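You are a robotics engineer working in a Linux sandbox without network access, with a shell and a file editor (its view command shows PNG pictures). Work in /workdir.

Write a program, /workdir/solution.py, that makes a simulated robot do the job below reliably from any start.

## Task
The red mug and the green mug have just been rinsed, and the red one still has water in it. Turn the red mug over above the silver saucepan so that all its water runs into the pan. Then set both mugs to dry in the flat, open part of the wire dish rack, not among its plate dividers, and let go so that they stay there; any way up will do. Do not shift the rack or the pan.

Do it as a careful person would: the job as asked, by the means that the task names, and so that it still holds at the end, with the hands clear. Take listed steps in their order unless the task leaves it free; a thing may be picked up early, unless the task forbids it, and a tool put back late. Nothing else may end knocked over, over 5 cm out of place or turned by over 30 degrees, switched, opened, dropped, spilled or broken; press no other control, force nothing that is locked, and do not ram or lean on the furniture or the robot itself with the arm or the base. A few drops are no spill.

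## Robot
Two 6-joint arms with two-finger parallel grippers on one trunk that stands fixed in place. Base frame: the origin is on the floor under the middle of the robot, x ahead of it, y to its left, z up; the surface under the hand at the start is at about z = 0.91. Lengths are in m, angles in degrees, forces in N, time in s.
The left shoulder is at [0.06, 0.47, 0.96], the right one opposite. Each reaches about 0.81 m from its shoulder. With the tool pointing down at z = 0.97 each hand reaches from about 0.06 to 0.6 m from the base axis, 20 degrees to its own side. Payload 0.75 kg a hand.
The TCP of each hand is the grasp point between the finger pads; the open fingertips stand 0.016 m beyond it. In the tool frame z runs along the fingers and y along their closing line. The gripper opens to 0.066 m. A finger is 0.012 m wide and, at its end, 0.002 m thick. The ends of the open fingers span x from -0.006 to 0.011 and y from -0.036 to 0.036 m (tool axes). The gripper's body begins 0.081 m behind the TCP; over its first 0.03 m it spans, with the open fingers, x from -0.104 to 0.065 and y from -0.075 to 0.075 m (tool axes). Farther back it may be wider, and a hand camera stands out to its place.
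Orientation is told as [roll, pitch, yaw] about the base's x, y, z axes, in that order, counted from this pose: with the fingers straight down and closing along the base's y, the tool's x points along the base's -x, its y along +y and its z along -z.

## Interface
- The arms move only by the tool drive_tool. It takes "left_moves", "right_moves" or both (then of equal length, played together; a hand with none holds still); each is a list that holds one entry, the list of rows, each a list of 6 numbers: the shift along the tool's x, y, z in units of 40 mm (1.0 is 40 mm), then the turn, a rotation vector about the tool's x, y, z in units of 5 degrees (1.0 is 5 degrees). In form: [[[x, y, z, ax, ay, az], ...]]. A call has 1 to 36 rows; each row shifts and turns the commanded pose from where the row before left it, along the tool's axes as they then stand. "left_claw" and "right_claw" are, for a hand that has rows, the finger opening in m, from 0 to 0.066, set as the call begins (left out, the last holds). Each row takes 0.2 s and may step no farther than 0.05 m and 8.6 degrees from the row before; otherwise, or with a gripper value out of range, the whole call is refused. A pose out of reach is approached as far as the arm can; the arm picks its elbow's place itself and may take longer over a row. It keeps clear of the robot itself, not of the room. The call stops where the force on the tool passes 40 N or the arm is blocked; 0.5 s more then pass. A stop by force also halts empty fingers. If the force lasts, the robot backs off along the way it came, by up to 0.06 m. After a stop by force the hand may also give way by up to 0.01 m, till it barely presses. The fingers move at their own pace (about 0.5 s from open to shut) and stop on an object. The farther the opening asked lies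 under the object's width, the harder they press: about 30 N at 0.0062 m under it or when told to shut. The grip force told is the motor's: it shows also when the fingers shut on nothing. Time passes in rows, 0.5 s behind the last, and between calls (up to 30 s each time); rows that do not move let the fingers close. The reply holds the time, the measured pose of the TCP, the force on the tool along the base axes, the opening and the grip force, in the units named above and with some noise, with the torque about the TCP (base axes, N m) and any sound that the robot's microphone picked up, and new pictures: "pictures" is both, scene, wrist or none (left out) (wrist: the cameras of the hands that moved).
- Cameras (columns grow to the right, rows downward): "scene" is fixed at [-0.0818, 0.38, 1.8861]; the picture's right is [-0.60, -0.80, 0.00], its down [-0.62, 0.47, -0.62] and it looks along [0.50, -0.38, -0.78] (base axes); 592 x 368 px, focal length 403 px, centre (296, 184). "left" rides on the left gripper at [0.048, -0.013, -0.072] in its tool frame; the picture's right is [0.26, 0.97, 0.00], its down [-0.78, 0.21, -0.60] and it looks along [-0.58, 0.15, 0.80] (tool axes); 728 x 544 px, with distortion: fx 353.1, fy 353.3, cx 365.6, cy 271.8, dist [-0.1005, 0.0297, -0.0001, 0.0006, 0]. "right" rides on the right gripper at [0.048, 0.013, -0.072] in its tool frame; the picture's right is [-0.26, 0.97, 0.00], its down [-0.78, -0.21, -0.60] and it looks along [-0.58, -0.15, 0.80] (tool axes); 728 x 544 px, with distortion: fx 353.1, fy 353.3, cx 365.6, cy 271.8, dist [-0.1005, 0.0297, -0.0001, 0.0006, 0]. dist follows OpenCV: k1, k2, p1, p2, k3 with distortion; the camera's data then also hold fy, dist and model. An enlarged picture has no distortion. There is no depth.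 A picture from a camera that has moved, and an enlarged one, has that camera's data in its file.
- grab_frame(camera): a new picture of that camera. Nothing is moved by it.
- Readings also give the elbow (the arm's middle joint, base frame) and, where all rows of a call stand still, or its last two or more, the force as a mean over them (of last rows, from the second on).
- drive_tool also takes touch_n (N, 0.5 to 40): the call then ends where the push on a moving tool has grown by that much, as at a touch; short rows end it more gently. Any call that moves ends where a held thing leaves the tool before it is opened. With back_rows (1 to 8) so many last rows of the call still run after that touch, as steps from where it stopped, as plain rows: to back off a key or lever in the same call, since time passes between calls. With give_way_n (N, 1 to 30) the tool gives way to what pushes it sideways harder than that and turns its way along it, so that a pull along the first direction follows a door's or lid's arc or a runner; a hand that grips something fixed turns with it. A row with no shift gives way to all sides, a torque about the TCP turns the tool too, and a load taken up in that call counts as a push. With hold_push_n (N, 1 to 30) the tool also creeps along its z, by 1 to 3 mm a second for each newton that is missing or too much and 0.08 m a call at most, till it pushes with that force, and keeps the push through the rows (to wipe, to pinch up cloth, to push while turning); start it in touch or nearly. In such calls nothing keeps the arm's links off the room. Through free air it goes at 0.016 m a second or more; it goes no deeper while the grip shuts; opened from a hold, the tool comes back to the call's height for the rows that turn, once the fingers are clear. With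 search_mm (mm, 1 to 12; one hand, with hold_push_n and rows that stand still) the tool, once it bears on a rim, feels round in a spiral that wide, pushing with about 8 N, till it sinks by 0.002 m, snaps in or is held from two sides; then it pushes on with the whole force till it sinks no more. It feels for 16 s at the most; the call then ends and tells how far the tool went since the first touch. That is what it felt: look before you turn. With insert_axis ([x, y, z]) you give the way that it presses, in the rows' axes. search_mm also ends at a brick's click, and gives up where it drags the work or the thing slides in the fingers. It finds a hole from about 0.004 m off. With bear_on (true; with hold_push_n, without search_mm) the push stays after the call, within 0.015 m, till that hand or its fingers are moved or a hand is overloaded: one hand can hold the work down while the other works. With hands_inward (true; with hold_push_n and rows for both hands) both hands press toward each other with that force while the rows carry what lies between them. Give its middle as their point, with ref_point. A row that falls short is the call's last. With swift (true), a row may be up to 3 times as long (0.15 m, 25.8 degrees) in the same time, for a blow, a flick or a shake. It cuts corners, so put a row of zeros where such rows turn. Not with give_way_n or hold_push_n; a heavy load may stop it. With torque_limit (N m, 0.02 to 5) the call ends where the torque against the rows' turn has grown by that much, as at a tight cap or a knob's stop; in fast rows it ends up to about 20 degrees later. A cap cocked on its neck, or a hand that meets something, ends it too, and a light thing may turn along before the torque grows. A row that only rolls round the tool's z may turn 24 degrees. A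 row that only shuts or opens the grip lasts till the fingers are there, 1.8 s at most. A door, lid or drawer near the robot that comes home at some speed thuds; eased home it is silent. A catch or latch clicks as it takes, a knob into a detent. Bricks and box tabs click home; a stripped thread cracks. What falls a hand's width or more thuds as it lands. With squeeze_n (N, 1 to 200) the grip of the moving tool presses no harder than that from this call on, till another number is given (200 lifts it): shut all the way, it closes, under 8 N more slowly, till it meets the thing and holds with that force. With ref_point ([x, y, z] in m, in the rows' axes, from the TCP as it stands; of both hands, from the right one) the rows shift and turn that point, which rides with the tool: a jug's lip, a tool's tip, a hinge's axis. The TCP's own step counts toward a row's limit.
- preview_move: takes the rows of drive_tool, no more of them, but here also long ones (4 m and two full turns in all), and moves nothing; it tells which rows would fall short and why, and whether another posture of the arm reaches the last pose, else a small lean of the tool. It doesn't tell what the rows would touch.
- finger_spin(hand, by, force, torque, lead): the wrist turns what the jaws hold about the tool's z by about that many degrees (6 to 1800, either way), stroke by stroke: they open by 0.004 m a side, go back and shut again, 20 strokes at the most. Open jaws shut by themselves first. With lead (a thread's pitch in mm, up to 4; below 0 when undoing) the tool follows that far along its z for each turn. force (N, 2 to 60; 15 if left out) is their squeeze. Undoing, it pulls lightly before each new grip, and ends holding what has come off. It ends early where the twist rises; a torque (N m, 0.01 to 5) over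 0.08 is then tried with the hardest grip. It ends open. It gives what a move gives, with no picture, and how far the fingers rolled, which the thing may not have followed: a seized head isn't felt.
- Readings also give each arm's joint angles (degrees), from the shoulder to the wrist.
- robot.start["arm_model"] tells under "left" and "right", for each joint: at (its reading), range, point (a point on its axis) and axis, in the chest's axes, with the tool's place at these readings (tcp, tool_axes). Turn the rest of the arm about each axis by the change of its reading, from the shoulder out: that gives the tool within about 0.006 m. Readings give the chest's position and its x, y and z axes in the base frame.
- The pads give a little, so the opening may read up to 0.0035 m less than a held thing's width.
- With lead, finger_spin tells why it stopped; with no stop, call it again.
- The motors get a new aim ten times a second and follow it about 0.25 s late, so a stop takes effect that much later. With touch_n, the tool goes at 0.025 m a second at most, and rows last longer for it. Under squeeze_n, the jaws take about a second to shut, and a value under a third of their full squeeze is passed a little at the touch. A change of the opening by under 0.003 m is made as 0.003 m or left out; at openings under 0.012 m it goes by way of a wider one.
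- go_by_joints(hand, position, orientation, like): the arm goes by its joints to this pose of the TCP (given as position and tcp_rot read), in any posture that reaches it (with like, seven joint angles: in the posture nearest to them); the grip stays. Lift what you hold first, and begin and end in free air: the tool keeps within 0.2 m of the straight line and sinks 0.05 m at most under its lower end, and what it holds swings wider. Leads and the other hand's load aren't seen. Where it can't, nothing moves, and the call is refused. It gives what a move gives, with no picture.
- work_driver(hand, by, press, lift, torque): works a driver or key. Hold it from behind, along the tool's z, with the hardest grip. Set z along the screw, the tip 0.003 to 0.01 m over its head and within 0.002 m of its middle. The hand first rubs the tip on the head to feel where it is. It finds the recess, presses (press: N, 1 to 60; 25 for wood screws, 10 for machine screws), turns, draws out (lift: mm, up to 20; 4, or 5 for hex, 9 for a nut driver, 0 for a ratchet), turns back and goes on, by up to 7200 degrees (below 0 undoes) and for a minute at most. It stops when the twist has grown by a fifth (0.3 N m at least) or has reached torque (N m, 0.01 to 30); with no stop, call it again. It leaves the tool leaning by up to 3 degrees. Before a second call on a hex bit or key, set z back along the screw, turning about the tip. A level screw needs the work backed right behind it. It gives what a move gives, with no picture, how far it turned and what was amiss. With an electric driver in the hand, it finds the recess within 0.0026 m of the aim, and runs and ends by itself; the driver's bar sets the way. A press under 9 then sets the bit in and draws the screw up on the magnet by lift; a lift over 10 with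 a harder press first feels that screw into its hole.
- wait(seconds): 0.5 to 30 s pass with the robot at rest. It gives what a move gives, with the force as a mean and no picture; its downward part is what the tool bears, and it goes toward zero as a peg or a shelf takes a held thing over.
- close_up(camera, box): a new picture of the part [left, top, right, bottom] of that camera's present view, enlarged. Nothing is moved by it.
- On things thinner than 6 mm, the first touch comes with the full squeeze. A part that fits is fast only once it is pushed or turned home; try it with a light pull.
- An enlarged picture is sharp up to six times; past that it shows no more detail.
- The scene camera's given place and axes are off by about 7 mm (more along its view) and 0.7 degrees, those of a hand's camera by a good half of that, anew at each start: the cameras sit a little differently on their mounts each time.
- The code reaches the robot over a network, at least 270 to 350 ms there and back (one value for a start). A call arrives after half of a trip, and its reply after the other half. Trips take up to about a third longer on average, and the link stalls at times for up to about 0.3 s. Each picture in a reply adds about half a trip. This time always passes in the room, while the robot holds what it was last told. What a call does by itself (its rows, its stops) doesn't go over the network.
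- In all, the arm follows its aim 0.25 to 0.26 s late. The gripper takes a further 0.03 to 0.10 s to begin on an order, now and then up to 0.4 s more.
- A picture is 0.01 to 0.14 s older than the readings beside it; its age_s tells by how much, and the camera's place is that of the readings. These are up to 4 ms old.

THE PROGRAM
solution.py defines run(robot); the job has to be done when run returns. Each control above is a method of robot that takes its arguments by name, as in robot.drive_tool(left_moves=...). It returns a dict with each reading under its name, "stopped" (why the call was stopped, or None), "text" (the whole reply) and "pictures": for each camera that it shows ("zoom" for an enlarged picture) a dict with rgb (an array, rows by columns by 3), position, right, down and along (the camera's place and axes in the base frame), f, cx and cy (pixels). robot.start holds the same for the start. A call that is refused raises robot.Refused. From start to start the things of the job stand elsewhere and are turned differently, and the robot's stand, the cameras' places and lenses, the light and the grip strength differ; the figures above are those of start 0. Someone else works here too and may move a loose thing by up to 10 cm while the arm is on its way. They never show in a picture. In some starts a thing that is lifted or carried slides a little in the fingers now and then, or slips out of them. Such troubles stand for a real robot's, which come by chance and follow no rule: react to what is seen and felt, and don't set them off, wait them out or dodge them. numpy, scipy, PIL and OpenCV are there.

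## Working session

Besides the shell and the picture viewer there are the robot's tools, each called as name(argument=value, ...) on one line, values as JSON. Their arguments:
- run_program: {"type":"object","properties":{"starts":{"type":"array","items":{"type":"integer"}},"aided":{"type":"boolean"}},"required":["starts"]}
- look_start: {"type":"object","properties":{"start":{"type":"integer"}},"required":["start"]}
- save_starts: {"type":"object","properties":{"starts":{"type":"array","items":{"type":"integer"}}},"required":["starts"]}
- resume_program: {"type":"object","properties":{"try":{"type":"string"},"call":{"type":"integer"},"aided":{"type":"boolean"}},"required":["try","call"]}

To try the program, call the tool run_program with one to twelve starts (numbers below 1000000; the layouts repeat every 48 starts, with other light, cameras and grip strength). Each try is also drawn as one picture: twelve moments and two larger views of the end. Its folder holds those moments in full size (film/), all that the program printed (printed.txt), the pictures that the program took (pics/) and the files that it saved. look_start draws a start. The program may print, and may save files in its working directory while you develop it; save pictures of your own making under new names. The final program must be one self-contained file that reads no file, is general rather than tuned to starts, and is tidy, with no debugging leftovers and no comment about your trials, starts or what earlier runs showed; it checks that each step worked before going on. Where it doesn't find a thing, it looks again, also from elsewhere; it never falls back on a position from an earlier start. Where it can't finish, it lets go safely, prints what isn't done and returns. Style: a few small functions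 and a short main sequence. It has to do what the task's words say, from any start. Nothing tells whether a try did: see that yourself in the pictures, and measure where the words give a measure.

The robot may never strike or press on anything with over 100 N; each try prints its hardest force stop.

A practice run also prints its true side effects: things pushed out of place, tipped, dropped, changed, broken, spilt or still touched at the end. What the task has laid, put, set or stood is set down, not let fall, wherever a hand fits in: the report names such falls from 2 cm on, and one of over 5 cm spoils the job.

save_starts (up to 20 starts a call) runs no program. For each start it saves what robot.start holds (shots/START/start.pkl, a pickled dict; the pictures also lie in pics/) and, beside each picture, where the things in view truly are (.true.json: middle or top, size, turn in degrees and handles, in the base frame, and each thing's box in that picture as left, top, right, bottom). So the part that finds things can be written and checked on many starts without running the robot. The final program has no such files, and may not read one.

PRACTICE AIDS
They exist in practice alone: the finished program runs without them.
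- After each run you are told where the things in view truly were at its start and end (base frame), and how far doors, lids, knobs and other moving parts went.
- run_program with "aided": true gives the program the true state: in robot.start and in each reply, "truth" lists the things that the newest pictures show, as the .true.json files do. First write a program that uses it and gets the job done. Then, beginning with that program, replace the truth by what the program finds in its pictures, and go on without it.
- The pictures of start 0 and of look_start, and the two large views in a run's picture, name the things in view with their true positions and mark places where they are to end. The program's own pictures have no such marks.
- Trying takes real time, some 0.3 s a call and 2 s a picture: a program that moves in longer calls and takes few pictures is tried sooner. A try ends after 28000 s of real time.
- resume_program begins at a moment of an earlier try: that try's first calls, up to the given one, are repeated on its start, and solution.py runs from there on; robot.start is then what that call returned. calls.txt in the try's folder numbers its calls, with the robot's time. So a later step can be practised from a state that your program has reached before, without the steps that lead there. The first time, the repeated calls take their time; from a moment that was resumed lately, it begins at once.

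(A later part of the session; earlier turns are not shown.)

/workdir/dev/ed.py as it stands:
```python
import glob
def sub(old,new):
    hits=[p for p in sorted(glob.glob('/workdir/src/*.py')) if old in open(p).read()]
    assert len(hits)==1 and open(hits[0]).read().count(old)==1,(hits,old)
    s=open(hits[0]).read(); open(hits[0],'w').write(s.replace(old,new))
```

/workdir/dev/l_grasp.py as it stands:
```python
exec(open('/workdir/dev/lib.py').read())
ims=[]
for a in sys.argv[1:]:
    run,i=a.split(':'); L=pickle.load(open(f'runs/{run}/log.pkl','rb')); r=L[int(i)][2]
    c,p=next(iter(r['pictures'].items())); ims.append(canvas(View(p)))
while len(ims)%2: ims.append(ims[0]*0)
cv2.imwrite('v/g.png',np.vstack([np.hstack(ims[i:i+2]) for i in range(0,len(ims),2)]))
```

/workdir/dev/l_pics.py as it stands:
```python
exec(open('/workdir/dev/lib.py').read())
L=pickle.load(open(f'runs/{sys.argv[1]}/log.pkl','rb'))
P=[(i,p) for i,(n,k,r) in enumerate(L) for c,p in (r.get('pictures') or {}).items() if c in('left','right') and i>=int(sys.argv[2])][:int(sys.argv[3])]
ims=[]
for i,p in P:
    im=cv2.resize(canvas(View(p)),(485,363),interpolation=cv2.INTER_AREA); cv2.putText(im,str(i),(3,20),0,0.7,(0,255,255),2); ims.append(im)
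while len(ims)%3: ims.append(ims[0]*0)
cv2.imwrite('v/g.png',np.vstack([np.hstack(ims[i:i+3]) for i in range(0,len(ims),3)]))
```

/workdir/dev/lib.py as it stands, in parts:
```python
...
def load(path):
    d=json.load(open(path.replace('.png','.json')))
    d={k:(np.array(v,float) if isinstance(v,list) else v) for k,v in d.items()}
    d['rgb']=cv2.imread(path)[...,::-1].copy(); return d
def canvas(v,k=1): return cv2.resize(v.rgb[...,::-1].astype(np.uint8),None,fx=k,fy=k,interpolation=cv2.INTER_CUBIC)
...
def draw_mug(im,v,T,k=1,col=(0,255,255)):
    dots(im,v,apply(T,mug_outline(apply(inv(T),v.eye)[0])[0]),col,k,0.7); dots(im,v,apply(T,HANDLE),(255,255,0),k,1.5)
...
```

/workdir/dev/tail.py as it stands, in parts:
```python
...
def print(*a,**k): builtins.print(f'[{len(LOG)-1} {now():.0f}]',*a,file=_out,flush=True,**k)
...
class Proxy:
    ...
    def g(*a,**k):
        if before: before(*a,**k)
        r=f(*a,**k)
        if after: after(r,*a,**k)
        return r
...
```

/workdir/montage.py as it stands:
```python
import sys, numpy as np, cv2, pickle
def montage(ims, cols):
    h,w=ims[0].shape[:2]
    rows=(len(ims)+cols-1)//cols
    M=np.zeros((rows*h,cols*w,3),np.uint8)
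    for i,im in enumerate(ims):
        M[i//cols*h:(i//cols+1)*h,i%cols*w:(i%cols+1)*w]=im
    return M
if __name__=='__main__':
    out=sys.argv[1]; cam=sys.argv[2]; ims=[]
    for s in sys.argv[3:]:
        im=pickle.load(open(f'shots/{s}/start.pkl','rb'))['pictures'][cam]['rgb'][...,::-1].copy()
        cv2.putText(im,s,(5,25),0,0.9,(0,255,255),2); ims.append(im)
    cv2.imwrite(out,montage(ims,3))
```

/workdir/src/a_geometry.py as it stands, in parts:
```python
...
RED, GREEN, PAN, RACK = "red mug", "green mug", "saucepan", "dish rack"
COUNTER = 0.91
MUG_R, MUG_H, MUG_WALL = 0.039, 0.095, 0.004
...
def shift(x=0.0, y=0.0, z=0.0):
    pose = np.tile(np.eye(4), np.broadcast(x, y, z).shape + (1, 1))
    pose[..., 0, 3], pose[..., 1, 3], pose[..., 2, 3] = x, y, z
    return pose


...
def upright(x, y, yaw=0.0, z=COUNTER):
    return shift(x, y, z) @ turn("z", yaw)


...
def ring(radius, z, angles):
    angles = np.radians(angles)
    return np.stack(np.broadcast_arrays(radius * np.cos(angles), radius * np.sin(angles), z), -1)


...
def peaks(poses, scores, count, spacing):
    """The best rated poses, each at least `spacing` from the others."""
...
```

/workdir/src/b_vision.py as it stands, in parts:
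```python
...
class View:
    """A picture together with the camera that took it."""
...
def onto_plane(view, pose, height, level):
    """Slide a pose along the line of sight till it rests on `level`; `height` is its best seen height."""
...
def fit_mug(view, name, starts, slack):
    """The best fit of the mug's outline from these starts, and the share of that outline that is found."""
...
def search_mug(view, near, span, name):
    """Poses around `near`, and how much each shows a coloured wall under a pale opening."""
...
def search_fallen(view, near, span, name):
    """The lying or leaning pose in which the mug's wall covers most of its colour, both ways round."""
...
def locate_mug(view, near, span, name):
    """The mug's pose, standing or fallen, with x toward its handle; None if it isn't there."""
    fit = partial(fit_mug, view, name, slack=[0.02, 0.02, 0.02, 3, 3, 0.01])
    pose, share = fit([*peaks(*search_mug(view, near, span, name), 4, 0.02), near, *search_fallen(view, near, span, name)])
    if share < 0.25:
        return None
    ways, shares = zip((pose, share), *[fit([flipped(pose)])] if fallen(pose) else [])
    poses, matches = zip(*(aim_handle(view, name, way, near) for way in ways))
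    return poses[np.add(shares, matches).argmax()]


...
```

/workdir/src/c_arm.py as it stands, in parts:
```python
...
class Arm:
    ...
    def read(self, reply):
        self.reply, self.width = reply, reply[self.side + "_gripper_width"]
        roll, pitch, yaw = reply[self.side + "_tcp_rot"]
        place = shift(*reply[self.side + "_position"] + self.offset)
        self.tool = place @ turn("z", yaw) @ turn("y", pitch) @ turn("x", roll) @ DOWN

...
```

```bash
cd /workdir; cut -c1-200 runs/030_start1150/out.txt | grep -vE "locate (dish|sauce)" | head -70
```

```text
[0 295] resumed /workdir/runs/025_start1150 [113]
[0 295] align left [-21. -24.   3.] 
[0 295] align right [ -4. -17. -12.] 
[1 295] locate green mug 0.11 None T(0.637 0.243 0.933 h22 t0) tilt0 m=(0, 174)
[3 295] locate green mug 0.07 (0.624 0.224 0.934 h23 t0) T(0.637 0.243 0.933 h22 t0) tilt0 m=(99, 174)
[6 308] locate green mug 0.12 (0.614 0.233 0.934 h19 t0) T(0.637 0.243 0.933 h22 t0) tilt0 m=(95, 174)
[6 308] plan [1.3 1.2 1.4 2.8 6.2 1.1 2.7 0.9 1.2] [ 2.23 -0.92 31.89  0.06  1.54 -0.14 -0.01 15.11  0.    0.5  16.88] 1.34
[6 308] == pick_up left
[10 318]   confirm [-6.   5.6  1.2] (0.622 0.238 0.936 h13 t5) m=(117, 181)
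[13 322]   confirm [ 0.2 -3.5  1.4] (0.622 0.235 0.937 h19 t6) m=(89, 153)
[15 324]   confirm [ 0.5 -3.  -0.2] (0.622 0.232 0.937 h19 t6) m=(75, 149)
[22 337]   grasp slid 10.7 tip(lean 32 t 7.0 r -36.0 z 72.8) tip(lean 23 t 9.9 r -40.9 z 70.6) w 0.0061 (0.579 0.246 1.047 h26 t11) T(0.587 0.259 1.045 h27 t0) tilt9 m=(71, 167)
[22 337] plan [1.3 1.2 1.2 2.7] [-0.14 -0.01  7.06  0.    6.21 21.64] 0.93
[29 344] locate red mug 0.11 None T[0.469, -0.16, 0.941] yaw-165.0 tilt89 mine [ 0.437 -0.053  0.958] axis -173 m=(43, 185)
[30 344]   grasp slid 5.2 tip(lean 23 t 9.9 r -40.9 z 70.6) tip(lean 22 t 8.2 r -41.3 z 66.2) w 0.0061 (0.617 0.224 1.076 h31 t21) T(0.618 0.246 1.075 h34 t0) tilt22 m=(69, 165)
[30 344] == put_down left
[40 365]   lowered [-0.8 -5.4 -0.9] [ -2.8 -12.4   2. ] [22.2, -14.8, 20.2] (0.619 0.216 0.937 h30 t8)
[45 381] locate green mug 0.11 (0.616 0.221 0.934 h40 t0) T(0.630 0.239 0.933 h36 t0) tilt0 m=(98, 173)
[46 381] locate red mug 0.11 None T[0.469, -0.16, 0.941] yaw-165.0 tilt89 mine [ 0.437 -0.053  0.958] axis -173 m=(44, 187)
[48 381] locate red mug 0.07 (0.464 -0.120 0.949 h-165 t90) T[0.469, -0.16, 0.941] yaw-165.0 tilt89 mine [ 0.459 -0.17   0.941] axis -75 m=(79, 174)
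[51 397] locate red mug 0.12 (0.452 -0.089 0.949 h-167 t90) T[0.469, -0.16, 0.941] yaw-165.0 tilt89 mine [ 0.447 -0.139  0.939] axis -77 m=(174, 215)
[51 397] plan [ 1.1  0.3  0.7  2.7  3.7 -6.1  2.9 -2.6  1.8] [40.05  0.26 41.91  0.    5.63 -0.02  0.01 50.14  0.02  5.81 21.3 ] 1.72
[51 397] plan [ 0.9  0.1  0.3  2.8  8.6  2.1  2.7 -2.7  1.6] [  47.09   -0.5   -42.      0.      0.      0.14    0.03 -168.26    0.03    8.48   17.67] 1.73
[51 397] plan [ 7.2  6.9  2.7  2.8  3.4 -6.1  2.9 -2.6  1.8] [44.18  0.58 42.    0.    0.48  0.43  0.05 63.4   0.    1.65 16.96] 0.54
[51 397] plan [ 9.7  7.8  1.6  2.7  3.8  3.4  2.7 -2.5  1.8] [-49.85   1.    29.92   0.     3.89   0.41   0.03   6.47   0.     0.79  18.07] 0.41
[51 397] plan [-1.6  2.5  0.6  1.8  6.6  1.7  2.8  1.7 12. ] [  0.39  -0.07 -77.13  -0.45 -30.    98.09  -0.09 -41.81] 1.10
[51 397] plan [0.5 2.4 0.4 1.8 2.  2.4 2.6 2.1 4.1] [  0.39  -0.17 -34.88  -0.7   16.06 -40.55   0.04 -34.54] 0.45
[53 432] == drag right
[59 446]   confirm [16.5 14.2 -0. ] (0.472 -0.108 0.951 h-161 t91) m=(79, 107)
[62 450]   confirm [-2.4 -2.   0.6] (0.470 -0.110 0.951 h-161 t91) m=(85, 118)
[65 453]   confirm [-1.7 -1.6 -2.2] (0.468 -0.112 0.949 h-161 t91) m=(86, 120)
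[75 466]   lowered [ -1.1   0.6 -11.2] [-3.  -1.  -2.6] [14.6, 7.6, 22.6] 
[77 471] Setback: the fallen red mug had to be turned first
[80 481] locate red mug 0.11 (0.413 -0.130 0.949 h161 t90) T[0.391, -0.16, 0.941] yaw159.0 tilt89 mine [ 0.382 -0.17   0.94 ] axis -109 m=(98, 177)
[83 495] locate red mug 0.12 (0.412 -0.113 0.949 h157 t90) T[0.391, -0.16, 0.941] yaw159.0 tilt89 mine [ 0.379 -0.15   0.938] axis -113 m=(113, 196)
[83 495] plan [ 1.2  1.   1.3  2.5  5.4 -3.9  2.9  0.2  3. ] [ 163.34   -0.84  -42.      0.01    3.92    0.02    0.02 -153.01    0.      7.6    28.35] 2.18
[83 495] plan [1.1 0.3 0.5 2.7 2.2 3.  2.6 1.1 3. ] [137.63  -0.52  40.89   0.     5.59   0.09  -0.01 -26.26   0.    11.62  28.36] 2.87
[85 514] == pick_up right
[87 521]   confirm None None m=(13, 116)
[87 521] Setback: the red mug has been moved
[89 530] locate red mug 0.11 (0.414 -0.130 0.949 h160 t90) T[0.391, -0.16, 0.941] yaw159.0 tilt89 mine [ 0.382 -0.169  0.94 ] axis -110 m=(94, 176)
[92 542] locate red mug 0.12 (0.411 -0.106 0.949 h156 t90) T[0.391, -0.16, 0.941] yaw159.0 tilt89 mine [ 0.377 -0.143  0.939] axis -114 m=(122, 202)
[92 542] plan [ 1.6  0.9  1.   2.8  5.2 -3.9  2.9  0.3  3. ] [ 165.68   -0.22  -42.      0.      9.14   -0.      0.   -146.54    0.01    1.97   14.75] 1.99
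[92 542] plan [1.  0.2 0.5 2.7 2.1 2.9 2.6 1.5 3. ] [-40.85   0.82 -38.21   0.    12.04   0.09  -0.01 167.29   0.01  11.95  27.09] 2.88
[94 562] == pick_up right
[97 572]   confirm None None m=(15, 209)
[97 572] Setback: the red mug has been moved
[100 583] locate red mug 0.11 (0.414 -0.130 0.949 h160 t90) T[0.391, -0.16, 0.941] yaw159.0 tilt89 mine [ 0.382 -0.169  0.94 ] axis -110 m=(97, 176)
[103 596] locate red mug 0.12 (0.411 -0.106 0.949 h156 t90) T[0.391, -0.16, 0.941] yaw159.0 tilt89 mine [ 0.377 -0.143  0.939] axis -114 m=(123, 201)
[103 596] plan [ 1.5  1.2  1.   2.8  5.2 -3.9  2.9  0.3  3. ] [ 165.77   -0.62  -42.      0.04    0.44    0.01    0.01 -153.56    0.01    3.86   16.71] 2.13
[103 596] plan [1.  0.2 0.5 2.8 1.8 2.9 2.6 1.5 3. ] [-36.08   0.5  -39.54   0.02   0.71   0.09  -0.01 167.35   0.03  11.46  20.42] 2.88
[105 616] == pick_up right
[108 626]   confirm None None m=(23, 165)
[108 626] Setback: the red mug has been moved
[111 637] locate red mug 0.11 (0.414 -0.130 0.949 h160 t90) T[0.391, -0.16, 0.941] yaw159.0 tilt89 mine [ 0.382 -0.169  0.94 ] axis -110 m=(95, 176)
[114 650] locate red mug 0.12 (0.412 -0.113 0.949 h157 t90) T[0.391, -0.16, 0.941] yaw159.0 tilt89 mine [ 0.379 -0.15   0.938] axis -113 m=(114, 196)
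[114 650] plan [ 2.   0.9  1.   2.7  5.3 -3.9  2.9  0.   3. ] [ 164.72   -0.3   -42.      0.01    3.52    0.01    0.01 -148.66    0.      3.49   16.06] 2.02
[114 650] plan [1.  0.2 0.5 2.7 2.3 3.2 2.6 1.3 3. ] [-44.91   0.86 -42.     0.     1.45   0.09  -0.01 168.08   0.01   9.25  21.44] 2.75
[116 671] == pick_up right
[120 682]   confirm None None m=(20, 209)
[120 682] Setback: the red mug has been moved
[123 693] locate red mug 0.11 (0.414 -0.130 0.949 h160 t90) T[0.391, -0.16, 0.941] yaw159.0 tilt89 mine [ 0.382 -0.169  0.94 ] axis -110 m=(98, 176)
[126 706] locate red mug 0.12 (0.411 -0.097 0.949 h156 t90) T[0.391, -0.16, 0.941] yaw159.0 tilt89 mine [ 0.376 -0.134  0.94 ] axis -114 m=(137, 209)
[126 706] plan [ 1.7  1.   1.   2.8  4.9 -3.9  2.9  0.3  3. ] [ 170.     -0.97  -42.      0.01    3.52    0.01    0.01 -148.36    0.01    4.62   15.95] 2.06
[126 706] plan [1.1 0.2 0.7 2.7 1.8 3.1 2.6 1.  3. ] [144.05  -0.65  42.     0.    12.23   0.09  -0.01 -24.83   0.    11.89  24.77] 2.96
[128 726] == pick_up right
[130 733]   confirm None None m=(28, 122)
[130 733] Setback: the red mug has been moved
[132 741] locate red mug 0.11 (0.414 -0.130 0.949 h160 t90) T[0.391, -0.16, 0.941] yaw159.0 tilt89 mine [ 0.382 -0.169  0.94 ] axis -110 m=(99, 176)
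[135 754] locate red mug 0.12 (0.411 -0.097 0.949 h156 t90) T[0.391, -0.16, 0.941] yaw159.0 tilt89 mine [ 0.377 -0.134  0.94 ] axis -114 m=(145, 210)
```

```bash
cd /workdir; cut -c1-200 runs/030_start1150/out.txt | grep -vE "locate (dish|sauce)" | tail -n +71 | head -70; python dev/l_pics.py 030_start1150 83 9
```

```text
[135 754] plan [ 1.6  1.2  0.9  2.7  4.9 -3.9  2.9  0.3  3. ] [ 170.     -0.89  -42.      0.01    7.26    0.01    0.01 -149.43    0.      4.89   19.48] 2.10
[135 754] plan [0.8 0.2 0.8 2.7 1.5 2.9 2.6 1.2 3. ] [147.22  -0.37  40.94   0.03   0.67   0.1   -0.01 -14.37   0.    10.56  23.65] 2.86
[137 773] == pick_up right
[139 780]   confirm None None m=(9, 129)
[139 780] Setback: the red mug has been moved
[141 788] locate red mug 0.11 (0.414 -0.130 0.949 h160 t90) T[0.391, -0.16, 0.941] yaw159.0 tilt89 mine [ 0.382 -0.169  0.94 ] axis -110 m=(96, 176)
[144 802] locate red mug 0.12 (0.411 -0.110 0.949 h156 t90) T[0.391, -0.16, 0.941] yaw159.0 tilt89 mine [ 0.378 -0.147  0.938] axis -114 m=(117, 197)
[144 802] plan [ 1.3  1.2  1.   2.8  5.2 -3.9  2.9  0.1  3. ] [ 165.83   -0.4   -42.      0.      5.6     0.01    0.01 -152.1     0.04    3.91   17.72] 2.15
[144 802] plan [1.  0.2 0.5 2.7 2.2 3.  2.6 1.4 3. ] [-42.1    0.73 -39.68   0.     0.97   0.09  -0.01 167.55   0.    11.13  24.18] 2.75
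[146 820] == pick_up right
[149 829]   confirm None None m=(15, 207)
[149 829] Setback: the red mug has been moved
[152 840] locate red mug 0.11 (0.414 -0.130 0.949 h160 t90) T[0.391, -0.16, 0.941] yaw159.0 tilt89 mine [ 0.382 -0.169  0.94 ] axis -110 m=(95, 176)
[155 853] locate red mug 0.12 (0.411 -0.103 0.949 h156 t90) T[0.391, -0.16, 0.941] yaw159.0 tilt89 mine [ 0.377 -0.14   0.94 ] axis -114 m=(129, 204)
[155 853] plan [ 1.5  1.   1.4  2.8  4.9 -3.9  2.9  0.1  3. ] [ 170.     -0.91  -42.      0.      1.6     0.01    0.02 -151.96    0.01    7.96   20.14] 2.14
[155 853] plan [0.9 0.3 0.5 2.8 2.  3.1 2.6 1.3 3. ] [-39.82   0.88 -39.59   0.     1.06   0.09  -0.01 168.07   0.03  11.62  20.24] 2.83
[157 872] == pick_up right
[160 881]   confirm None None m=(16, 206)
[160 881] Setback: the red mug has been moved
[163 892] locate red mug 0.11 (0.414 -0.130 0.949 h160 t90) T[0.391, -0.16, 0.941] yaw159.0 tilt89 mine [ 0.382 -0.169  0.94 ] axis -110 m=(95, 176)
[166 905] locate red mug 0.12 (0.413 -0.115 0.949 h157 t90) T[0.391, -0.16, 0.941] yaw159.0 tilt89 mine [ 0.38  -0.153  0.937] axis -113 m=(111, 194)
[166 905] plan [ 2.   1.1  1.   2.7  5.5 -3.9  2.9  0.1  3. ] [ 162.13   -0.96  -41.97    0.      2.74    0.01    0.01 -150.68    0.      3.92   22.64] 2.03
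[166 905] plan [1.1 0.2 0.5 2.7 2.4 3.2 2.6 1.3 3. ] [-45.41   0.97 -42.     0.     6.48   0.09  -0.01 168.79   0.     8.8   21.89] 2.77
[168 925] == pick_up right
[171 935]   confirm [  6.9 -20.2  -9.9] (0.425 -0.151 0.940 h157 t91) m=(109, 265)
[173 938]   confirm [-4.1 -0.7 -2.8] (0.421 -0.152 0.936 h157 t90) m=(101, 161)
[175 940]   confirm [-2.4  0.3  0.1] (0.420 -0.153 0.936 h157 t90) m=(101, 161)
[181 950]   grasp slid 17.5 tip(lean -42 t -9.2 r 36.0 z 76.8) tip(lean -35 t -0.9 r 34.3 z 77.6) w 0.0051 (0.412 -0.148 1.035 h161 t87) T[0.381, -0.161, 1.041] yaw164.0 tilt85 mine [ 0.379 -0.187  1.
[181 950] plan [0.9 0.3 0.4 2.7] [  0.1   -0.01 170.     0.    12.    26.44] 1.86
[184 967] STOP stopped in row 2 (right hand): the force on the tool passed its limit at 40 N (the readings are from after the stop); the commanded pose is now the measured one []
[190 971] locate green mug 0.11 (0.616 0.221 0.934 h40 t0) T(0.630 0.239 0.933 h36 t0) tilt0 m=(69, 173)
[191 971]   grasp slid 6.5 tip(lean -35 t -0.9 r 34.3 z 77.6) tip(lean -33 t -1.2 r 35.5 z 80.9) w 0.0051 (0.622 -0.014 1.078 h-4 t28) T(0.614 -0.013 1.069 h-13 t0) tilt27 m=(64, 154)
[191 971] == put_down right
[192 978] STOP stopped in row 5 (right hand): the force on the tool passed its limit at 40 N (the readings are from after the stop); the commanded pose is now the measured one []
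[193 980] STOP stopped in row 4 (right hand): the force on the tool passed its limit at 40 N (the readings are from after the stop); the commanded pose is now the measured one []
[195 983] STOP stopped in row 2 (right hand): the force on the tool passed its limit at 40 N (the readings are from after the stop); the commanded pose is now the measured one []
[196 984] STOP stopped in row 1 (right hand): the force on the tool passed its limit at 40 N (the readings are from after the stop); the commanded pose is now the measured one []
[200 990] STOP stopped in row 3 (right hand): the force on the tool passed its limit at 40 N (the readings are from after the stop); the commanded pose is now the measured one []
[201 991] STOP stopped in row 5 (right hand): the force on the tool passed its limit at 40 N (the readings are from after the stop); the commanded pose is now the measured one []
[202 993] STOP stopped in row 4 (right hand): the force on the tool passed its limit at 40 N (the readings are from after the stop); the commanded pose is now the measured one []
[203 994] STOP stopped in row 4 (right hand): the force on the tool passed its limit at 40 N (the readings are from after the stop); the commanded pose is now the measured one []
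[204 996] Setback: the mug is not borne where it should be
[204 996] rack_mugs False
[204 996] plan [2.8 4.8 1.5 2.7] [  0.44   0.04 160.08   0.     0.1   16.61] 0.15
[205 999] STOP stopped in row 4 (right hand): the force on the tool passed its limit at 40 N (the readings are from after the stop); the commanded pose is now the measured one []
[206 1001] STOP stopped in row 3 (right hand): the force on the tool passed its limit at 40 N (the readings are from after the stop); the commanded pose is now the measured one []
[207 1002] STOP stopped in row 3 (right hand): the force on the tool passed its limit at 40 N (the readings are from after the stop); the commanded pose is now the measured one []
[208 1004] STOP stopped in row 3 (right hand): the force on the tool passed its limit at 40 N (the readings are from after the stop); the commanded pose is now the measured one []
[213 1007] locate green mug 0.11 (0.616 0.221 0.934 h38 t0) T(0.630 0.239 0.933 h36 t0) tilt0 m=(97, 172)
[214 1007]   grasp slid 42.3 tip(lean -33 t -1.2 r 35.5 z 80.9) tip(lean -9 t 4.0 r 33.8 z 81.2) w 0.0035 (0.472 0.051 1.088 h-4 t39) T(0.456 0.044 1.078 h-5 t0) tilt36 m=(102, 177)
[214 1007] plan [8.7 8.2 1.4 2.7] [  0.39  -0.01 126.18   0.     0.    18.59] 0.38
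[218 1017] locate green mug 0.11 (0.616 0.221 0.934 h39 t0) T(0.630 0.239 0.933 h36 t0) tilt0 m=(99, 174)
[219 1017]   grasp slid 2.3 tip(lean -9 t 4.0 r 33.8 z 81.2) tip(lean -10 t 4.1 r 33.5 z 79.6) w 0.0035 (0.384 -0.015 1.073 h-28 t17) T(0.382 -0.018 1.067 h-30 t0) tilt14 m=(92, 164)
[219 1017] == put_down right
[226 1034]   lowered [1.  0.3 0.5] [3.5 2.9 5.5] [14.8, 20.7, 16.3] (0.388 -0.012 0.911 h-27 t1)
[231 1054] locate red mug 0.11 (0.384 -0.017 0.910 h-32 t0) T(0.390 -0.002 0.909 h-29 t0) tilt0 m=(102, 176)
[231 1054] clear_hands True
[231 1054] END cpu 142
```

View /workdir/v/g.png

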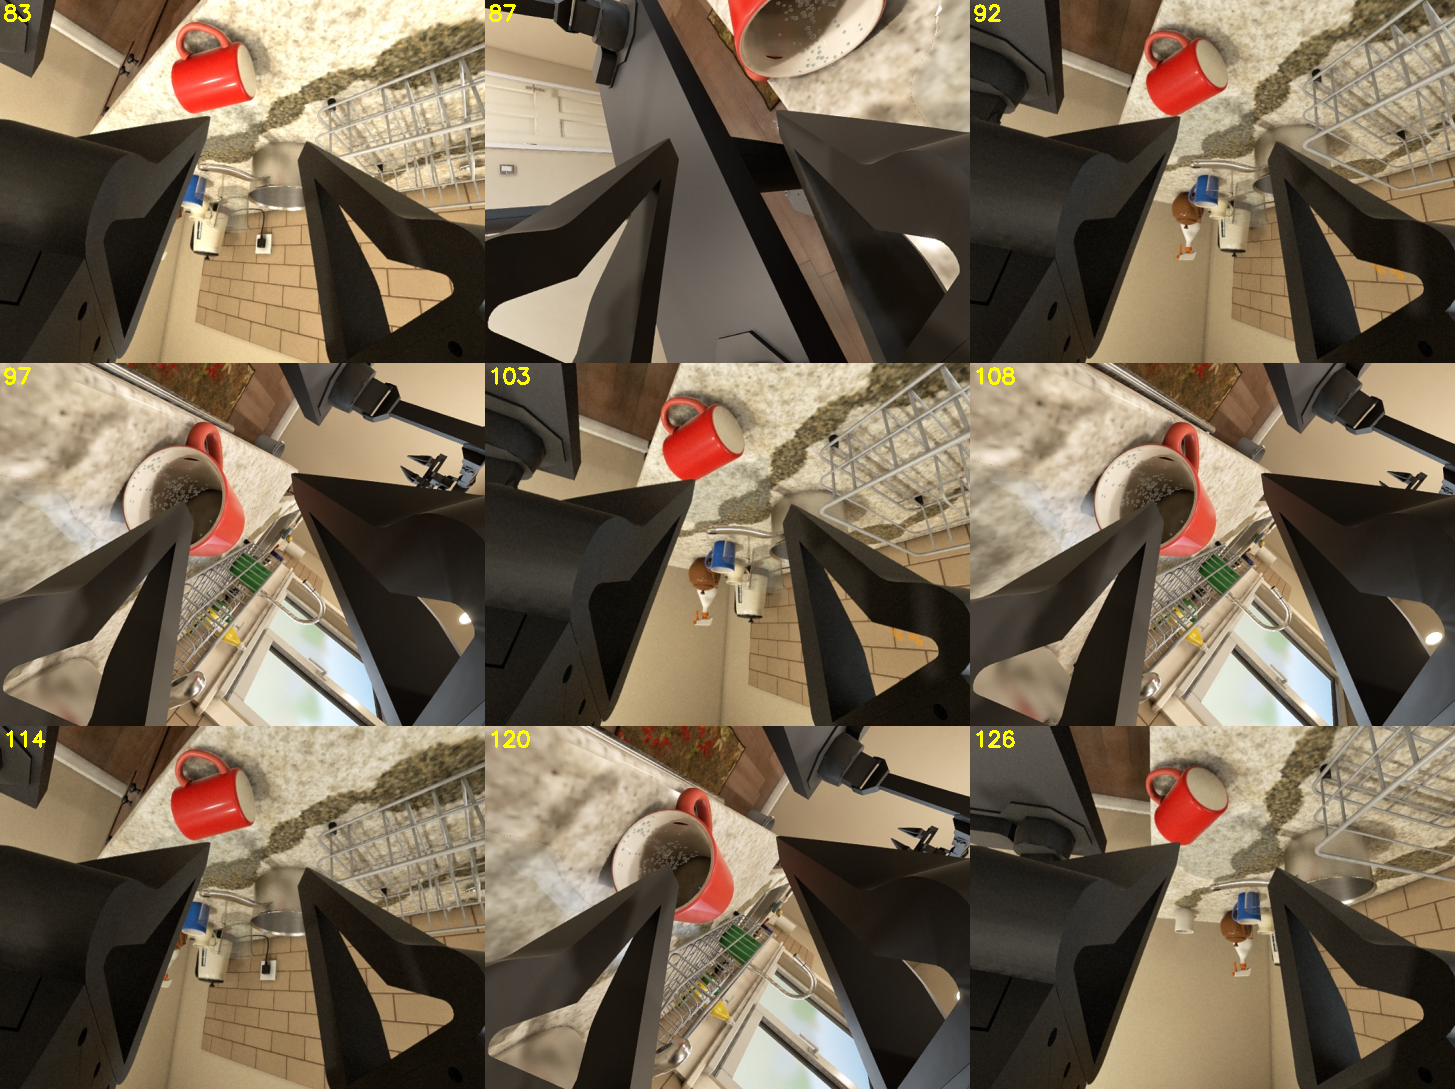

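```bash
cd /workdir; python - <<'EOF'
exec(open('/workdir/dev/lib.py').read())
for run,a,b in (('030_start1150',180,212),):
    L=pickle.load(open(f'runs/{run}/log.pkl','rb'))
    for i in range(a,b):
        n,k,r=L[i]
        if n=='drive_tool': print(i,len(k['right_moves'][0]),k.get('right_claw'),np.round(np.array(r['right_position'])*1000),r['right_tcp_rot'],r['right_wrist_force'],r['right_gripper_width'],r['right_joint angles'],'STOP' if r['stopped'] else '')
        else: print(i,n)
    print()
EOF
python dev/l_grasp.py 030_start1150:191 030_start1150:214
```

```text
180 18 None [ 362. -204. 1078.] [45.7, -42.5, 34.5] [-0.9, 1.7, -13.3] 0.0051 [17.1, -5.3, 0.0, 111.4, 62.4, 68.3, -58.3] 
181 grab_frame
182 36 None [ 531. -127. 1131.] [-41.4, 6.8, 150.0] [-20.6, -14.1, -13.6] 0.0051 [31.3, 20.8, 0.0, 57.6, 15.6, 62.5, -123.6] 
183 21 None [ 598.  -58. 1151.] [-6.3, 58.3, -156.9] [-24.2, -21.8, -16.1] 0.0048 [39.8, 35.0, 0.0, 38.9, -10.6, 48.5, -164.2] 
184 2 None [ 599.  -55. 1165.] [-6.2, 60.6, -156.2] [0.1, 0.6, -0.8] 0.0051 [39.9, 35.1, 0.0, 37.1, -10.6, 47.8, -165.0] STOP
185 1 None [ 597.  -59. 1187.] [-8.8, 62.0, -158.3] [-22.6, -19.0, -19.0] 0.0051 [39.5, 34.8, 0.0, 34.3, -9.3, 49.2, -165.6] 
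186 2 None [ 599.  -60. 1182.] [-7.2, 61.8, -157.4] [2.0, 0.8, 2.6] 0.0051 [39.5, 35.0, 0.0, 34.7, -10.3, 49.1, -165.3] 
187 2 None [ 600.  -57. 1166.] [-6.3, 60.2, -156.6] [9.5, 7.3, 7.5] 0.0051 [39.7, 35.8, 0.0, 35.5, -10.4, 49.0, -165.0] 
188 close_up
189 close_up
190 close_up
191 grab_frame
192 10 None [ 603.  -55. 1108.] [-7.4, 55.7, -157.1] [-26.4, -21.0, -15.7] 0.0048 [39.2, 35.7, 0.0, 44.6, -8.8, 44.2, -164.5] STOP
193 4 None [ 614.  -46. 1053.] [-4.3, 47.5, -155.1] [16.0, 14.0, 6.1] 0.0048 [39.2, 46.3, 0.0, 31.4, -7.7, 55.1, -165.9] STOP
194 1 None [ 612.  -47. 1056.] [-4.4, 47.2, -155.2] [-10.2, -8.5, -9.0] 0.0048 [39.2, 46.1, 0.0, 31.1, -7.5, 55.9, -166.1] 
195 2 None [ 613.  -47. 1045.] [-3.9, 46.5, -154.7] [-10.4, -8.1, -5.8] 0.0048 [39.2, 46.4, 0.0, 32.4, -7.6, 55.1, -166.2] STOP
196 1 None [ 614.  -50. 1043.] [-3.9, 47.0, -154.7] [-2.9, -2.2, -1.5] 0.0048 [38.9, 45.2, 0.0, 35.3, -7.7, 52.9, -166.1] STOP
197 1 None [ 613.  -50. 1062.] [-4.2, 48.1, -155.1] [-25.0, -21.4, -12.8] 0.0048 [39.0, 44.8, 0.0, 32.9, -7.7, 54.5, -166.1] 
198 3 None [ 615.  -48. 1055.] [-3.1, 44.8, -153.9] [-12.2, -10.3, -6.2] 0.0051 [39.0, 53.7, 0.0, 15.3, -6.6, 66.5, -168.2] 
199 2 None [ 615.  -46. 1062.] [-3.5, 46.0, -154.2] [-7.9, -8.7, -4.7] 0.0051 [39.1, 52.7, 0.0, 16.7, -6.7, 64.8, -168.0] 
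200 10 None [ 615.  -46. 1028.] [-3.3, 45.2, -154.0] [-24.9, -18.9, -9.7] 0.0051 [39.1, 48.0, 0.0, 32.1, -7.3, 55.0, -166.6] STOP
201 10 None [ 611.  -51. 1046.] [-4.0, 48.6, -154.6] [-27.7, -22.9, -14.2] 0.0048 [39.1, 42.1, 0.0, 41.2, -8.3, 48.5, -165.5] STOP
202 8 None [ 609.  -51. 1045.] [-4.9, 49.9, -154.9] [-26.4, -22.3, -13.2] 0.0048 [39.0, 40.3, 0.0, 45.3, -8.2, 44.8, -165.2] STOP
203 8 None [ 609.  -50. 1051.] [-5.1, 50.7, -155.0] [-10.5, -7.5, -4.0] 0.0048 [39.1, 39.9, 0.0, 45.4, -8.3, 44.3, -165.2] STOP
204 6 None [ 604.  -54. 1142.] [-8.5, 56.3, -158.4] [-10.5, -9.6, -14.5] 0.0048 [39.2, 38.8, 0.0, 32.6, -7.9, 52.3, -165.5] 
205 10 None [ 596.  -50. 1135.] [-7.6, 54.8, -157.3] [-26.9, -22.9, -18.3] 0.0051 [40.0, 38.4, 0.0, 33.9, -8.3, 53.0, -165.1] STOP
206 9 None [ 587.  -42. 1120.] [-6.7, 52.3, -155.9] [-10.9, -10.5, -8.3] 0.0051 [41.1, 38.4, 0.0, 35.6, -8.3, 54.0, -164.8] STOP
207 8 None [ 580.  -44. 1111.] [-5.8, 50.6, -155.7] [-24.9, -24.4, -18.8] 0.0048 [41.6, 37.1, 0.0, 38.7, -9.4, 54.1, -163.5] STOP
208 8 None [ 574.  -47. 1106.] [-5.2, 49.3, -156.1] [-25.4, -23.5, -17.3] 0.0042 [42.0, 35.7, 0.0, 41.3, -10.5, 54.4, -162.1] STOP
209 7 None [ 445.   10. 1146.] [-6.3, 46.6, -150.1] [18.0, 24.9, 6.6] 0.0035 [55.2, 25.9, 0.0, 48.8, -14.0, 60.2, -155.5] 
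210 2 None [ 437.    0. 1168.] [-7.3, 48.1, -150.7] [18.7, 26.4, 13.0] 0.0035 [55.3, 22.7, 0.0, 50.7, -14.0, 60.1, -155.6] 
211 close_up
```

View /workdir/runs/030_start1150/film.png

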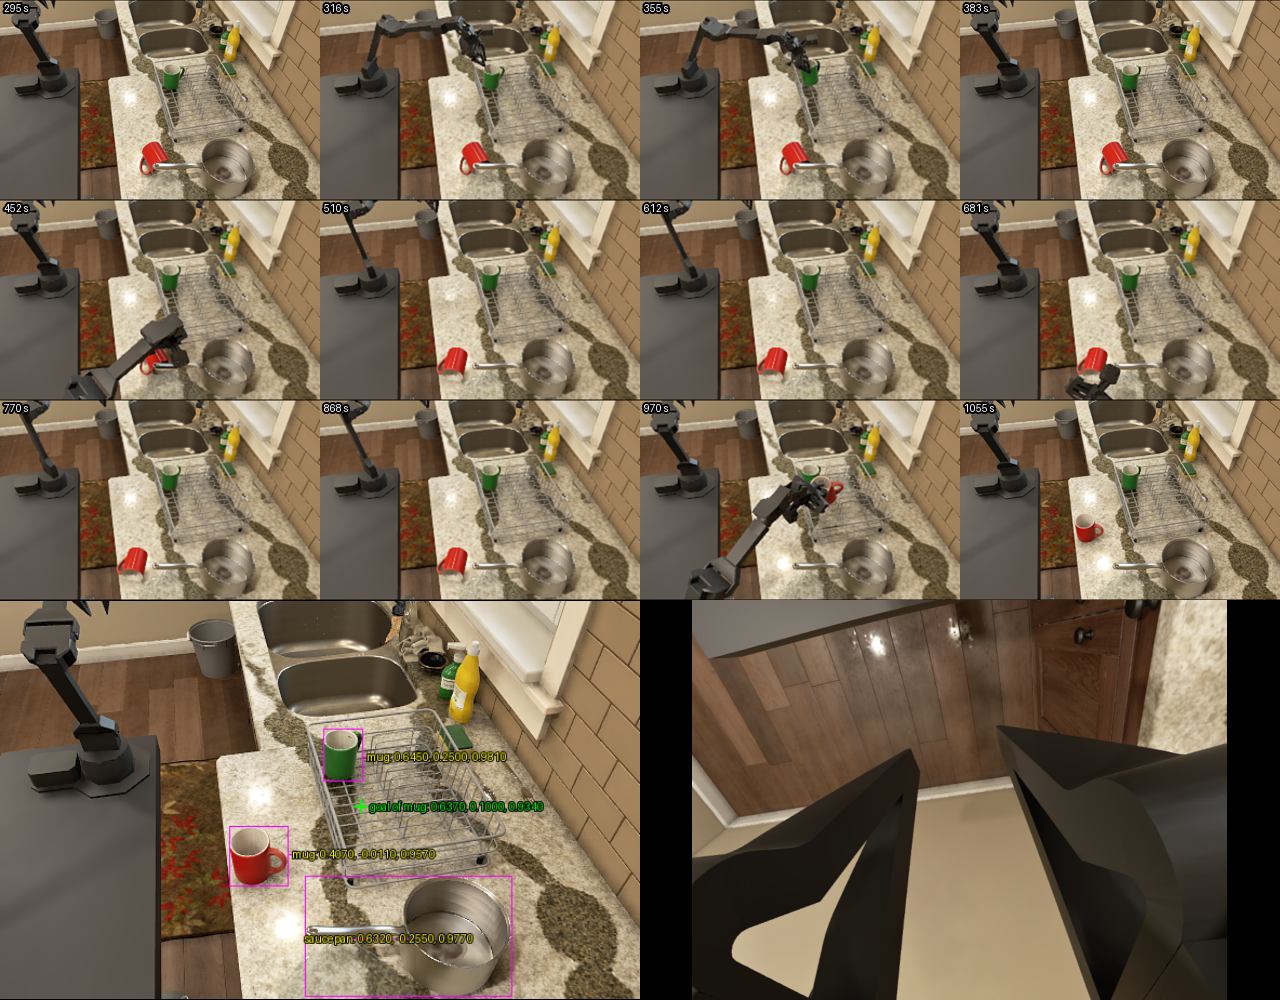

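```bash
cd /workdir; cat > dev/t_appr.py <<'EOF'
exec(open('/workdir/dev/lib.py').read())
L=pickle.load(open('runs/030_start1150/log.pkl','rb'))
v=View(L[80][2]['pictures']['zoom']); near=upright(0.41,-0.14)
exp=onto_plane(v,locate_mug(v,near,0.11,RED),MUG_H,COUNTER); ims=[]
for i in (87,97,108,120,130,139,149,160,171):
    v=View(L[i][2]['pictures']['right'],np.array([-4,-17,-12])/1000); t=time.time()
    p=locate_mug(v,exp,0.04,RED); im=canvas(v); draw_mug(im,v,exp,1,(255,0,0))
    if p is not None:
        draw_mug(im,v,p); print(i,((p@shift(z=MUG_H)-exp@shift(z=MUG_H))[:3,3]*1000).round(),'%.2f'%fit_mug(v,RED,[p],[0.02,0.02,0.02,3,3,0.01])[1],'%.1fs'%(time.time()-t))
    else: print(i,None)
    ims.append(cv2.resize(im,(485,363),interpolation=cv2.INTER_AREA))
cv2.imwrite('v/g.png',np.vstack([np.hstack(ims[i:i+3]) for i in range(0,9,3)]))
EOF
python - <<'EOF'
exec(open('dev/ed.py').read())
sub('''    pose, share = fit([*peaks(*search_mug(view, near, span, name), 4, 0.02), near, *search_fallen(view, near, span, name)])
''','''    beside = shift(*(np.vstack([[0, 0, 0], ring(0.014, 0, range(0, 360, 60)), ring(0.026, 0, range(0, 360, 30))]) @ view.axes).T) @ near
    pose, share = fit([*peaks(*search_mug(view, near, span, name), 4, 0.02), *beside, *search_fallen(view, near, span, name)])
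''')
EOF
python dev/t_appr.py
```

```text
87 [ 17. -15.  -2.] 0.43 1.3s
97 [  6. -20. -11.] 0.61 1.5s
108 [  6. -21. -11.] 0.55 1.5s
120 [  7. -20. -10.] 0.55 1.5s
130 [ 17. -15.  -2.] 0.43 1.3s
139 [ 17. -16.  -1.] 0.45 1.3s
149 [  6. -21. -11.] 0.55 1.5s
160 [  7. -21. -11.] 0.61 1.5s
171 [  7. -20. -10.] 0.59 1.5s
```

View /workdir/v/g.png

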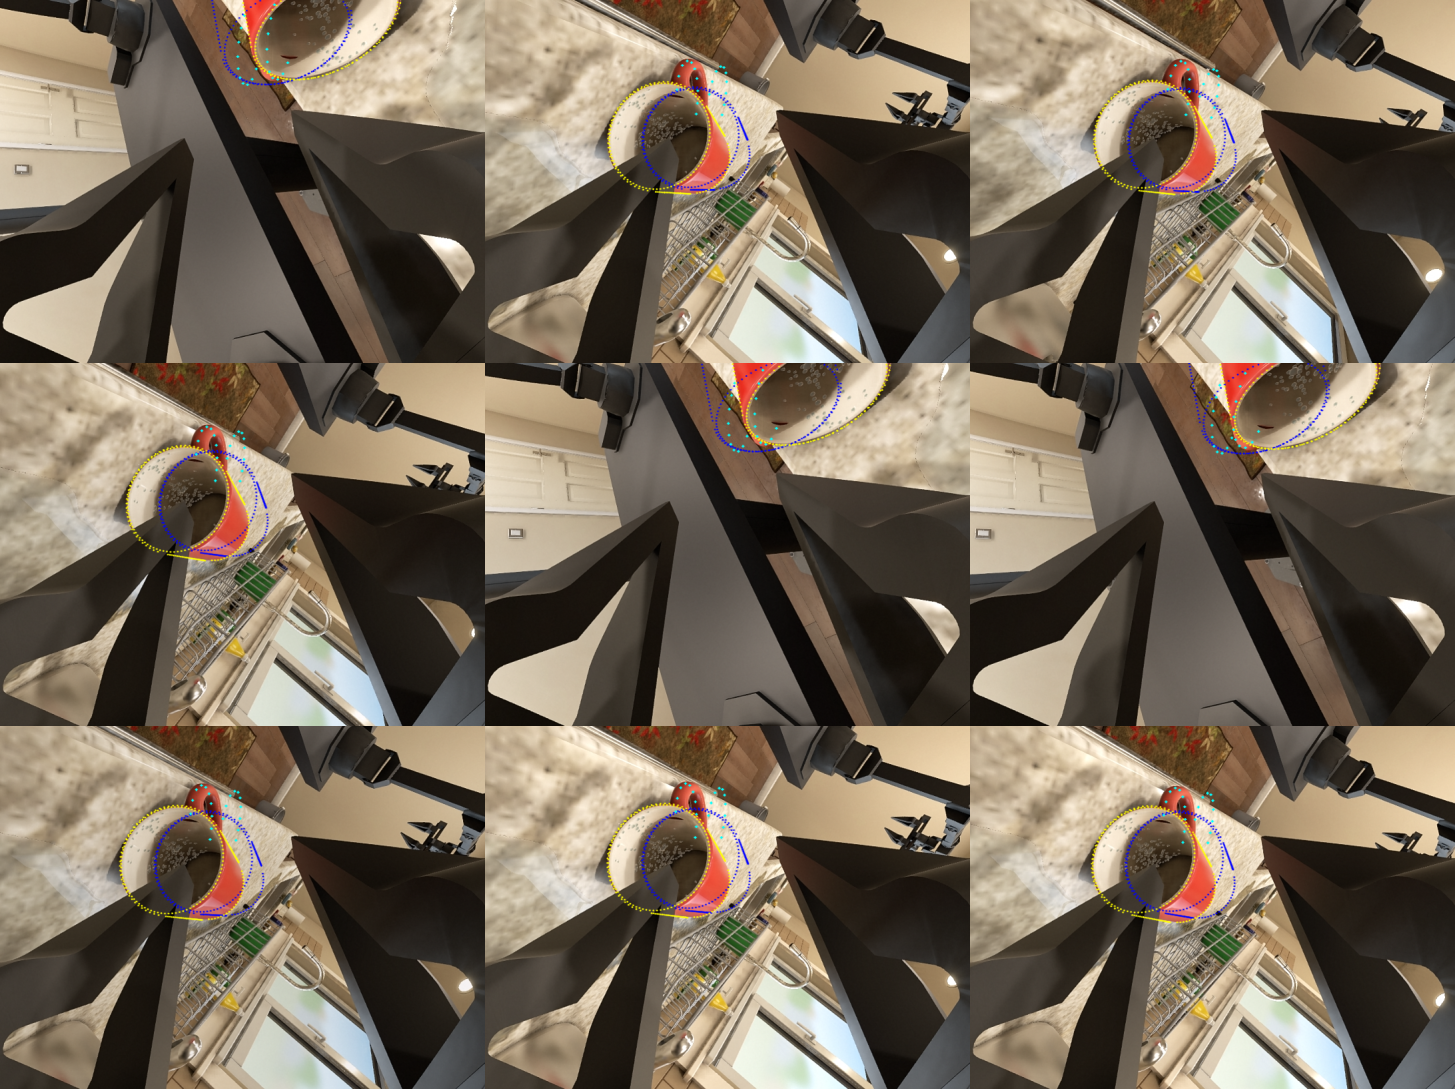

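```bash
cd /workdir; python - <<'EOF'
import glob,re,numpy as np
o=[]
for d in sorted(glob.glob('runs/018*')+glob.glob('runs/02[05]*')):
    k=0
    for l in open(d+'/out.txt'):
        if '== pick_up' in l: k=0; side=l.split()[-1][0]
        m=re.search(r'confirm \[(.*?)\]',l)
        if m:
            v=np.array(m[1].split(),float); o.append((k,round(np.hypot(*v[:2]),1),v[2],side,d[5:])); k+=1
for k in range(3): print(k,sorted([x[1:] for x in o if x[0]==k])[-9:], 'z',np.percentile([x[2] for x in o if x[0]==k],[0,5,50,95,100]))
EOF
grep -H "confirm None" runs/018*/out.txt runs/02[05]*/out.txt | cut -c1-120
```

```text
0 [(np.float64(12.4), np.float64(-0.4), 'l', '025_start1122'), (np.float64(13.0), np.float64(-4.1), 'l', '025_start1128'), (np.float64(13.3), np.float64(3.9), 'l', '025_start1119'), (np.float64(13.4), np.float64(1.3), 'r', '018_start9'), (np.float64(13.8), np.float64(3.6), 'l', '018_start22'), (np.float64(13.9), np.float64(-3.0), 'l', '020_start1013'), (np.float64(14.9), np.float64(6.1), 'r', '025_start1108'), (np.float64(16.2), np.float64(6.0), 'l', '025_start1108'), (np.float64(19.7), np.float64(1.1), 'l', '025_start1112')] z [-25.3   -4.1    0.5    6.68  11.9 ]
1 [(np.float64(4.5), np.float64(0.4), 'l', '020_start1009'), (np.float64(4.7), np.float64(0.2), 'l', '025_start1119'), (np.float64(4.8), np.float64(-1.1), 'r', '025_start1114'), (np.float64(4.8), np.float64(0.4), 'l', '025_start1119'), (np.float64(5.2), np.float64(7.2), 'l', '018_start46'), (np.float64(5.4), np.float64(-1.8), 'r', '018_start10'), (np.float64(5.4), np.float64(1.4), 'l', '025_start1128'), (np.float64(5.7), np.float64(0.1), 'l', '020_start1013'), (np.float64(5.7), np.float64(0.9), 'l', '025_start1128')] z [-3.1   -1.8   -1.1    0.995  7.2  ]
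2 [(np.float64(3.9), np.float64(-1.3), 'l', '020_start1009'), (np.float64(4.0), np.float64(-1.6), 'r', '020_start1018'), (np.float64(4.0), np.float64(-1.5), 'l', '018_start39'), (np.float64(4.0), np.float64(-1.4), 'r', '025_start1114'), (np.float64(4.1), np.float64(-0.4), 'l', '020_start1013'), (np.float64(4.1), np.float64(0.3), 'l', '025_start1128'), (np.float64(4.4), np.float64(0.8), 'l', '025_start1128'), (np.float64(4.4), np.float64(4.0), 'l', '025_start1108'), (np.float64(4.6), np.float64(1.0), 'l', '020_start1013')] z [-2.4   -1.995 -0.7    0.785  5.7  ]
runs/018_start40/out.txt:[112 294]   confirm None None m=(4, 154)
runs/018_start43/out.txt:[119 320]   confirm None None m=(10, 185)
runs/018_start47/out.txt:[74 224]   confirm None None m=(2, 214)
runs/020_start1011/out.txt:[80 217]   confirm None None m=(2, 186)
runs/020_start1013/out.txt:[81 214]   confirm None None m=(4, 160)
runs/020_start1022/out.txt:[81 221]   confirm None None m=(7, 184)
runs/025_start1114/out.txt:[83 231]   confirm None None m=(1, 145)
runs/025_start1117/out.txt:[49 150]   confirm None None m=(2, 131)
runs/025_start1119/out.txt:[123 334]   confirm None None m=(4, 145)
runs/025_start1121/out.txt:[79 228]   confirm None None m=(6, 161)
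runs/025_start1122/out.txt:[83 234]   confirm None None m=(6, 148)
```

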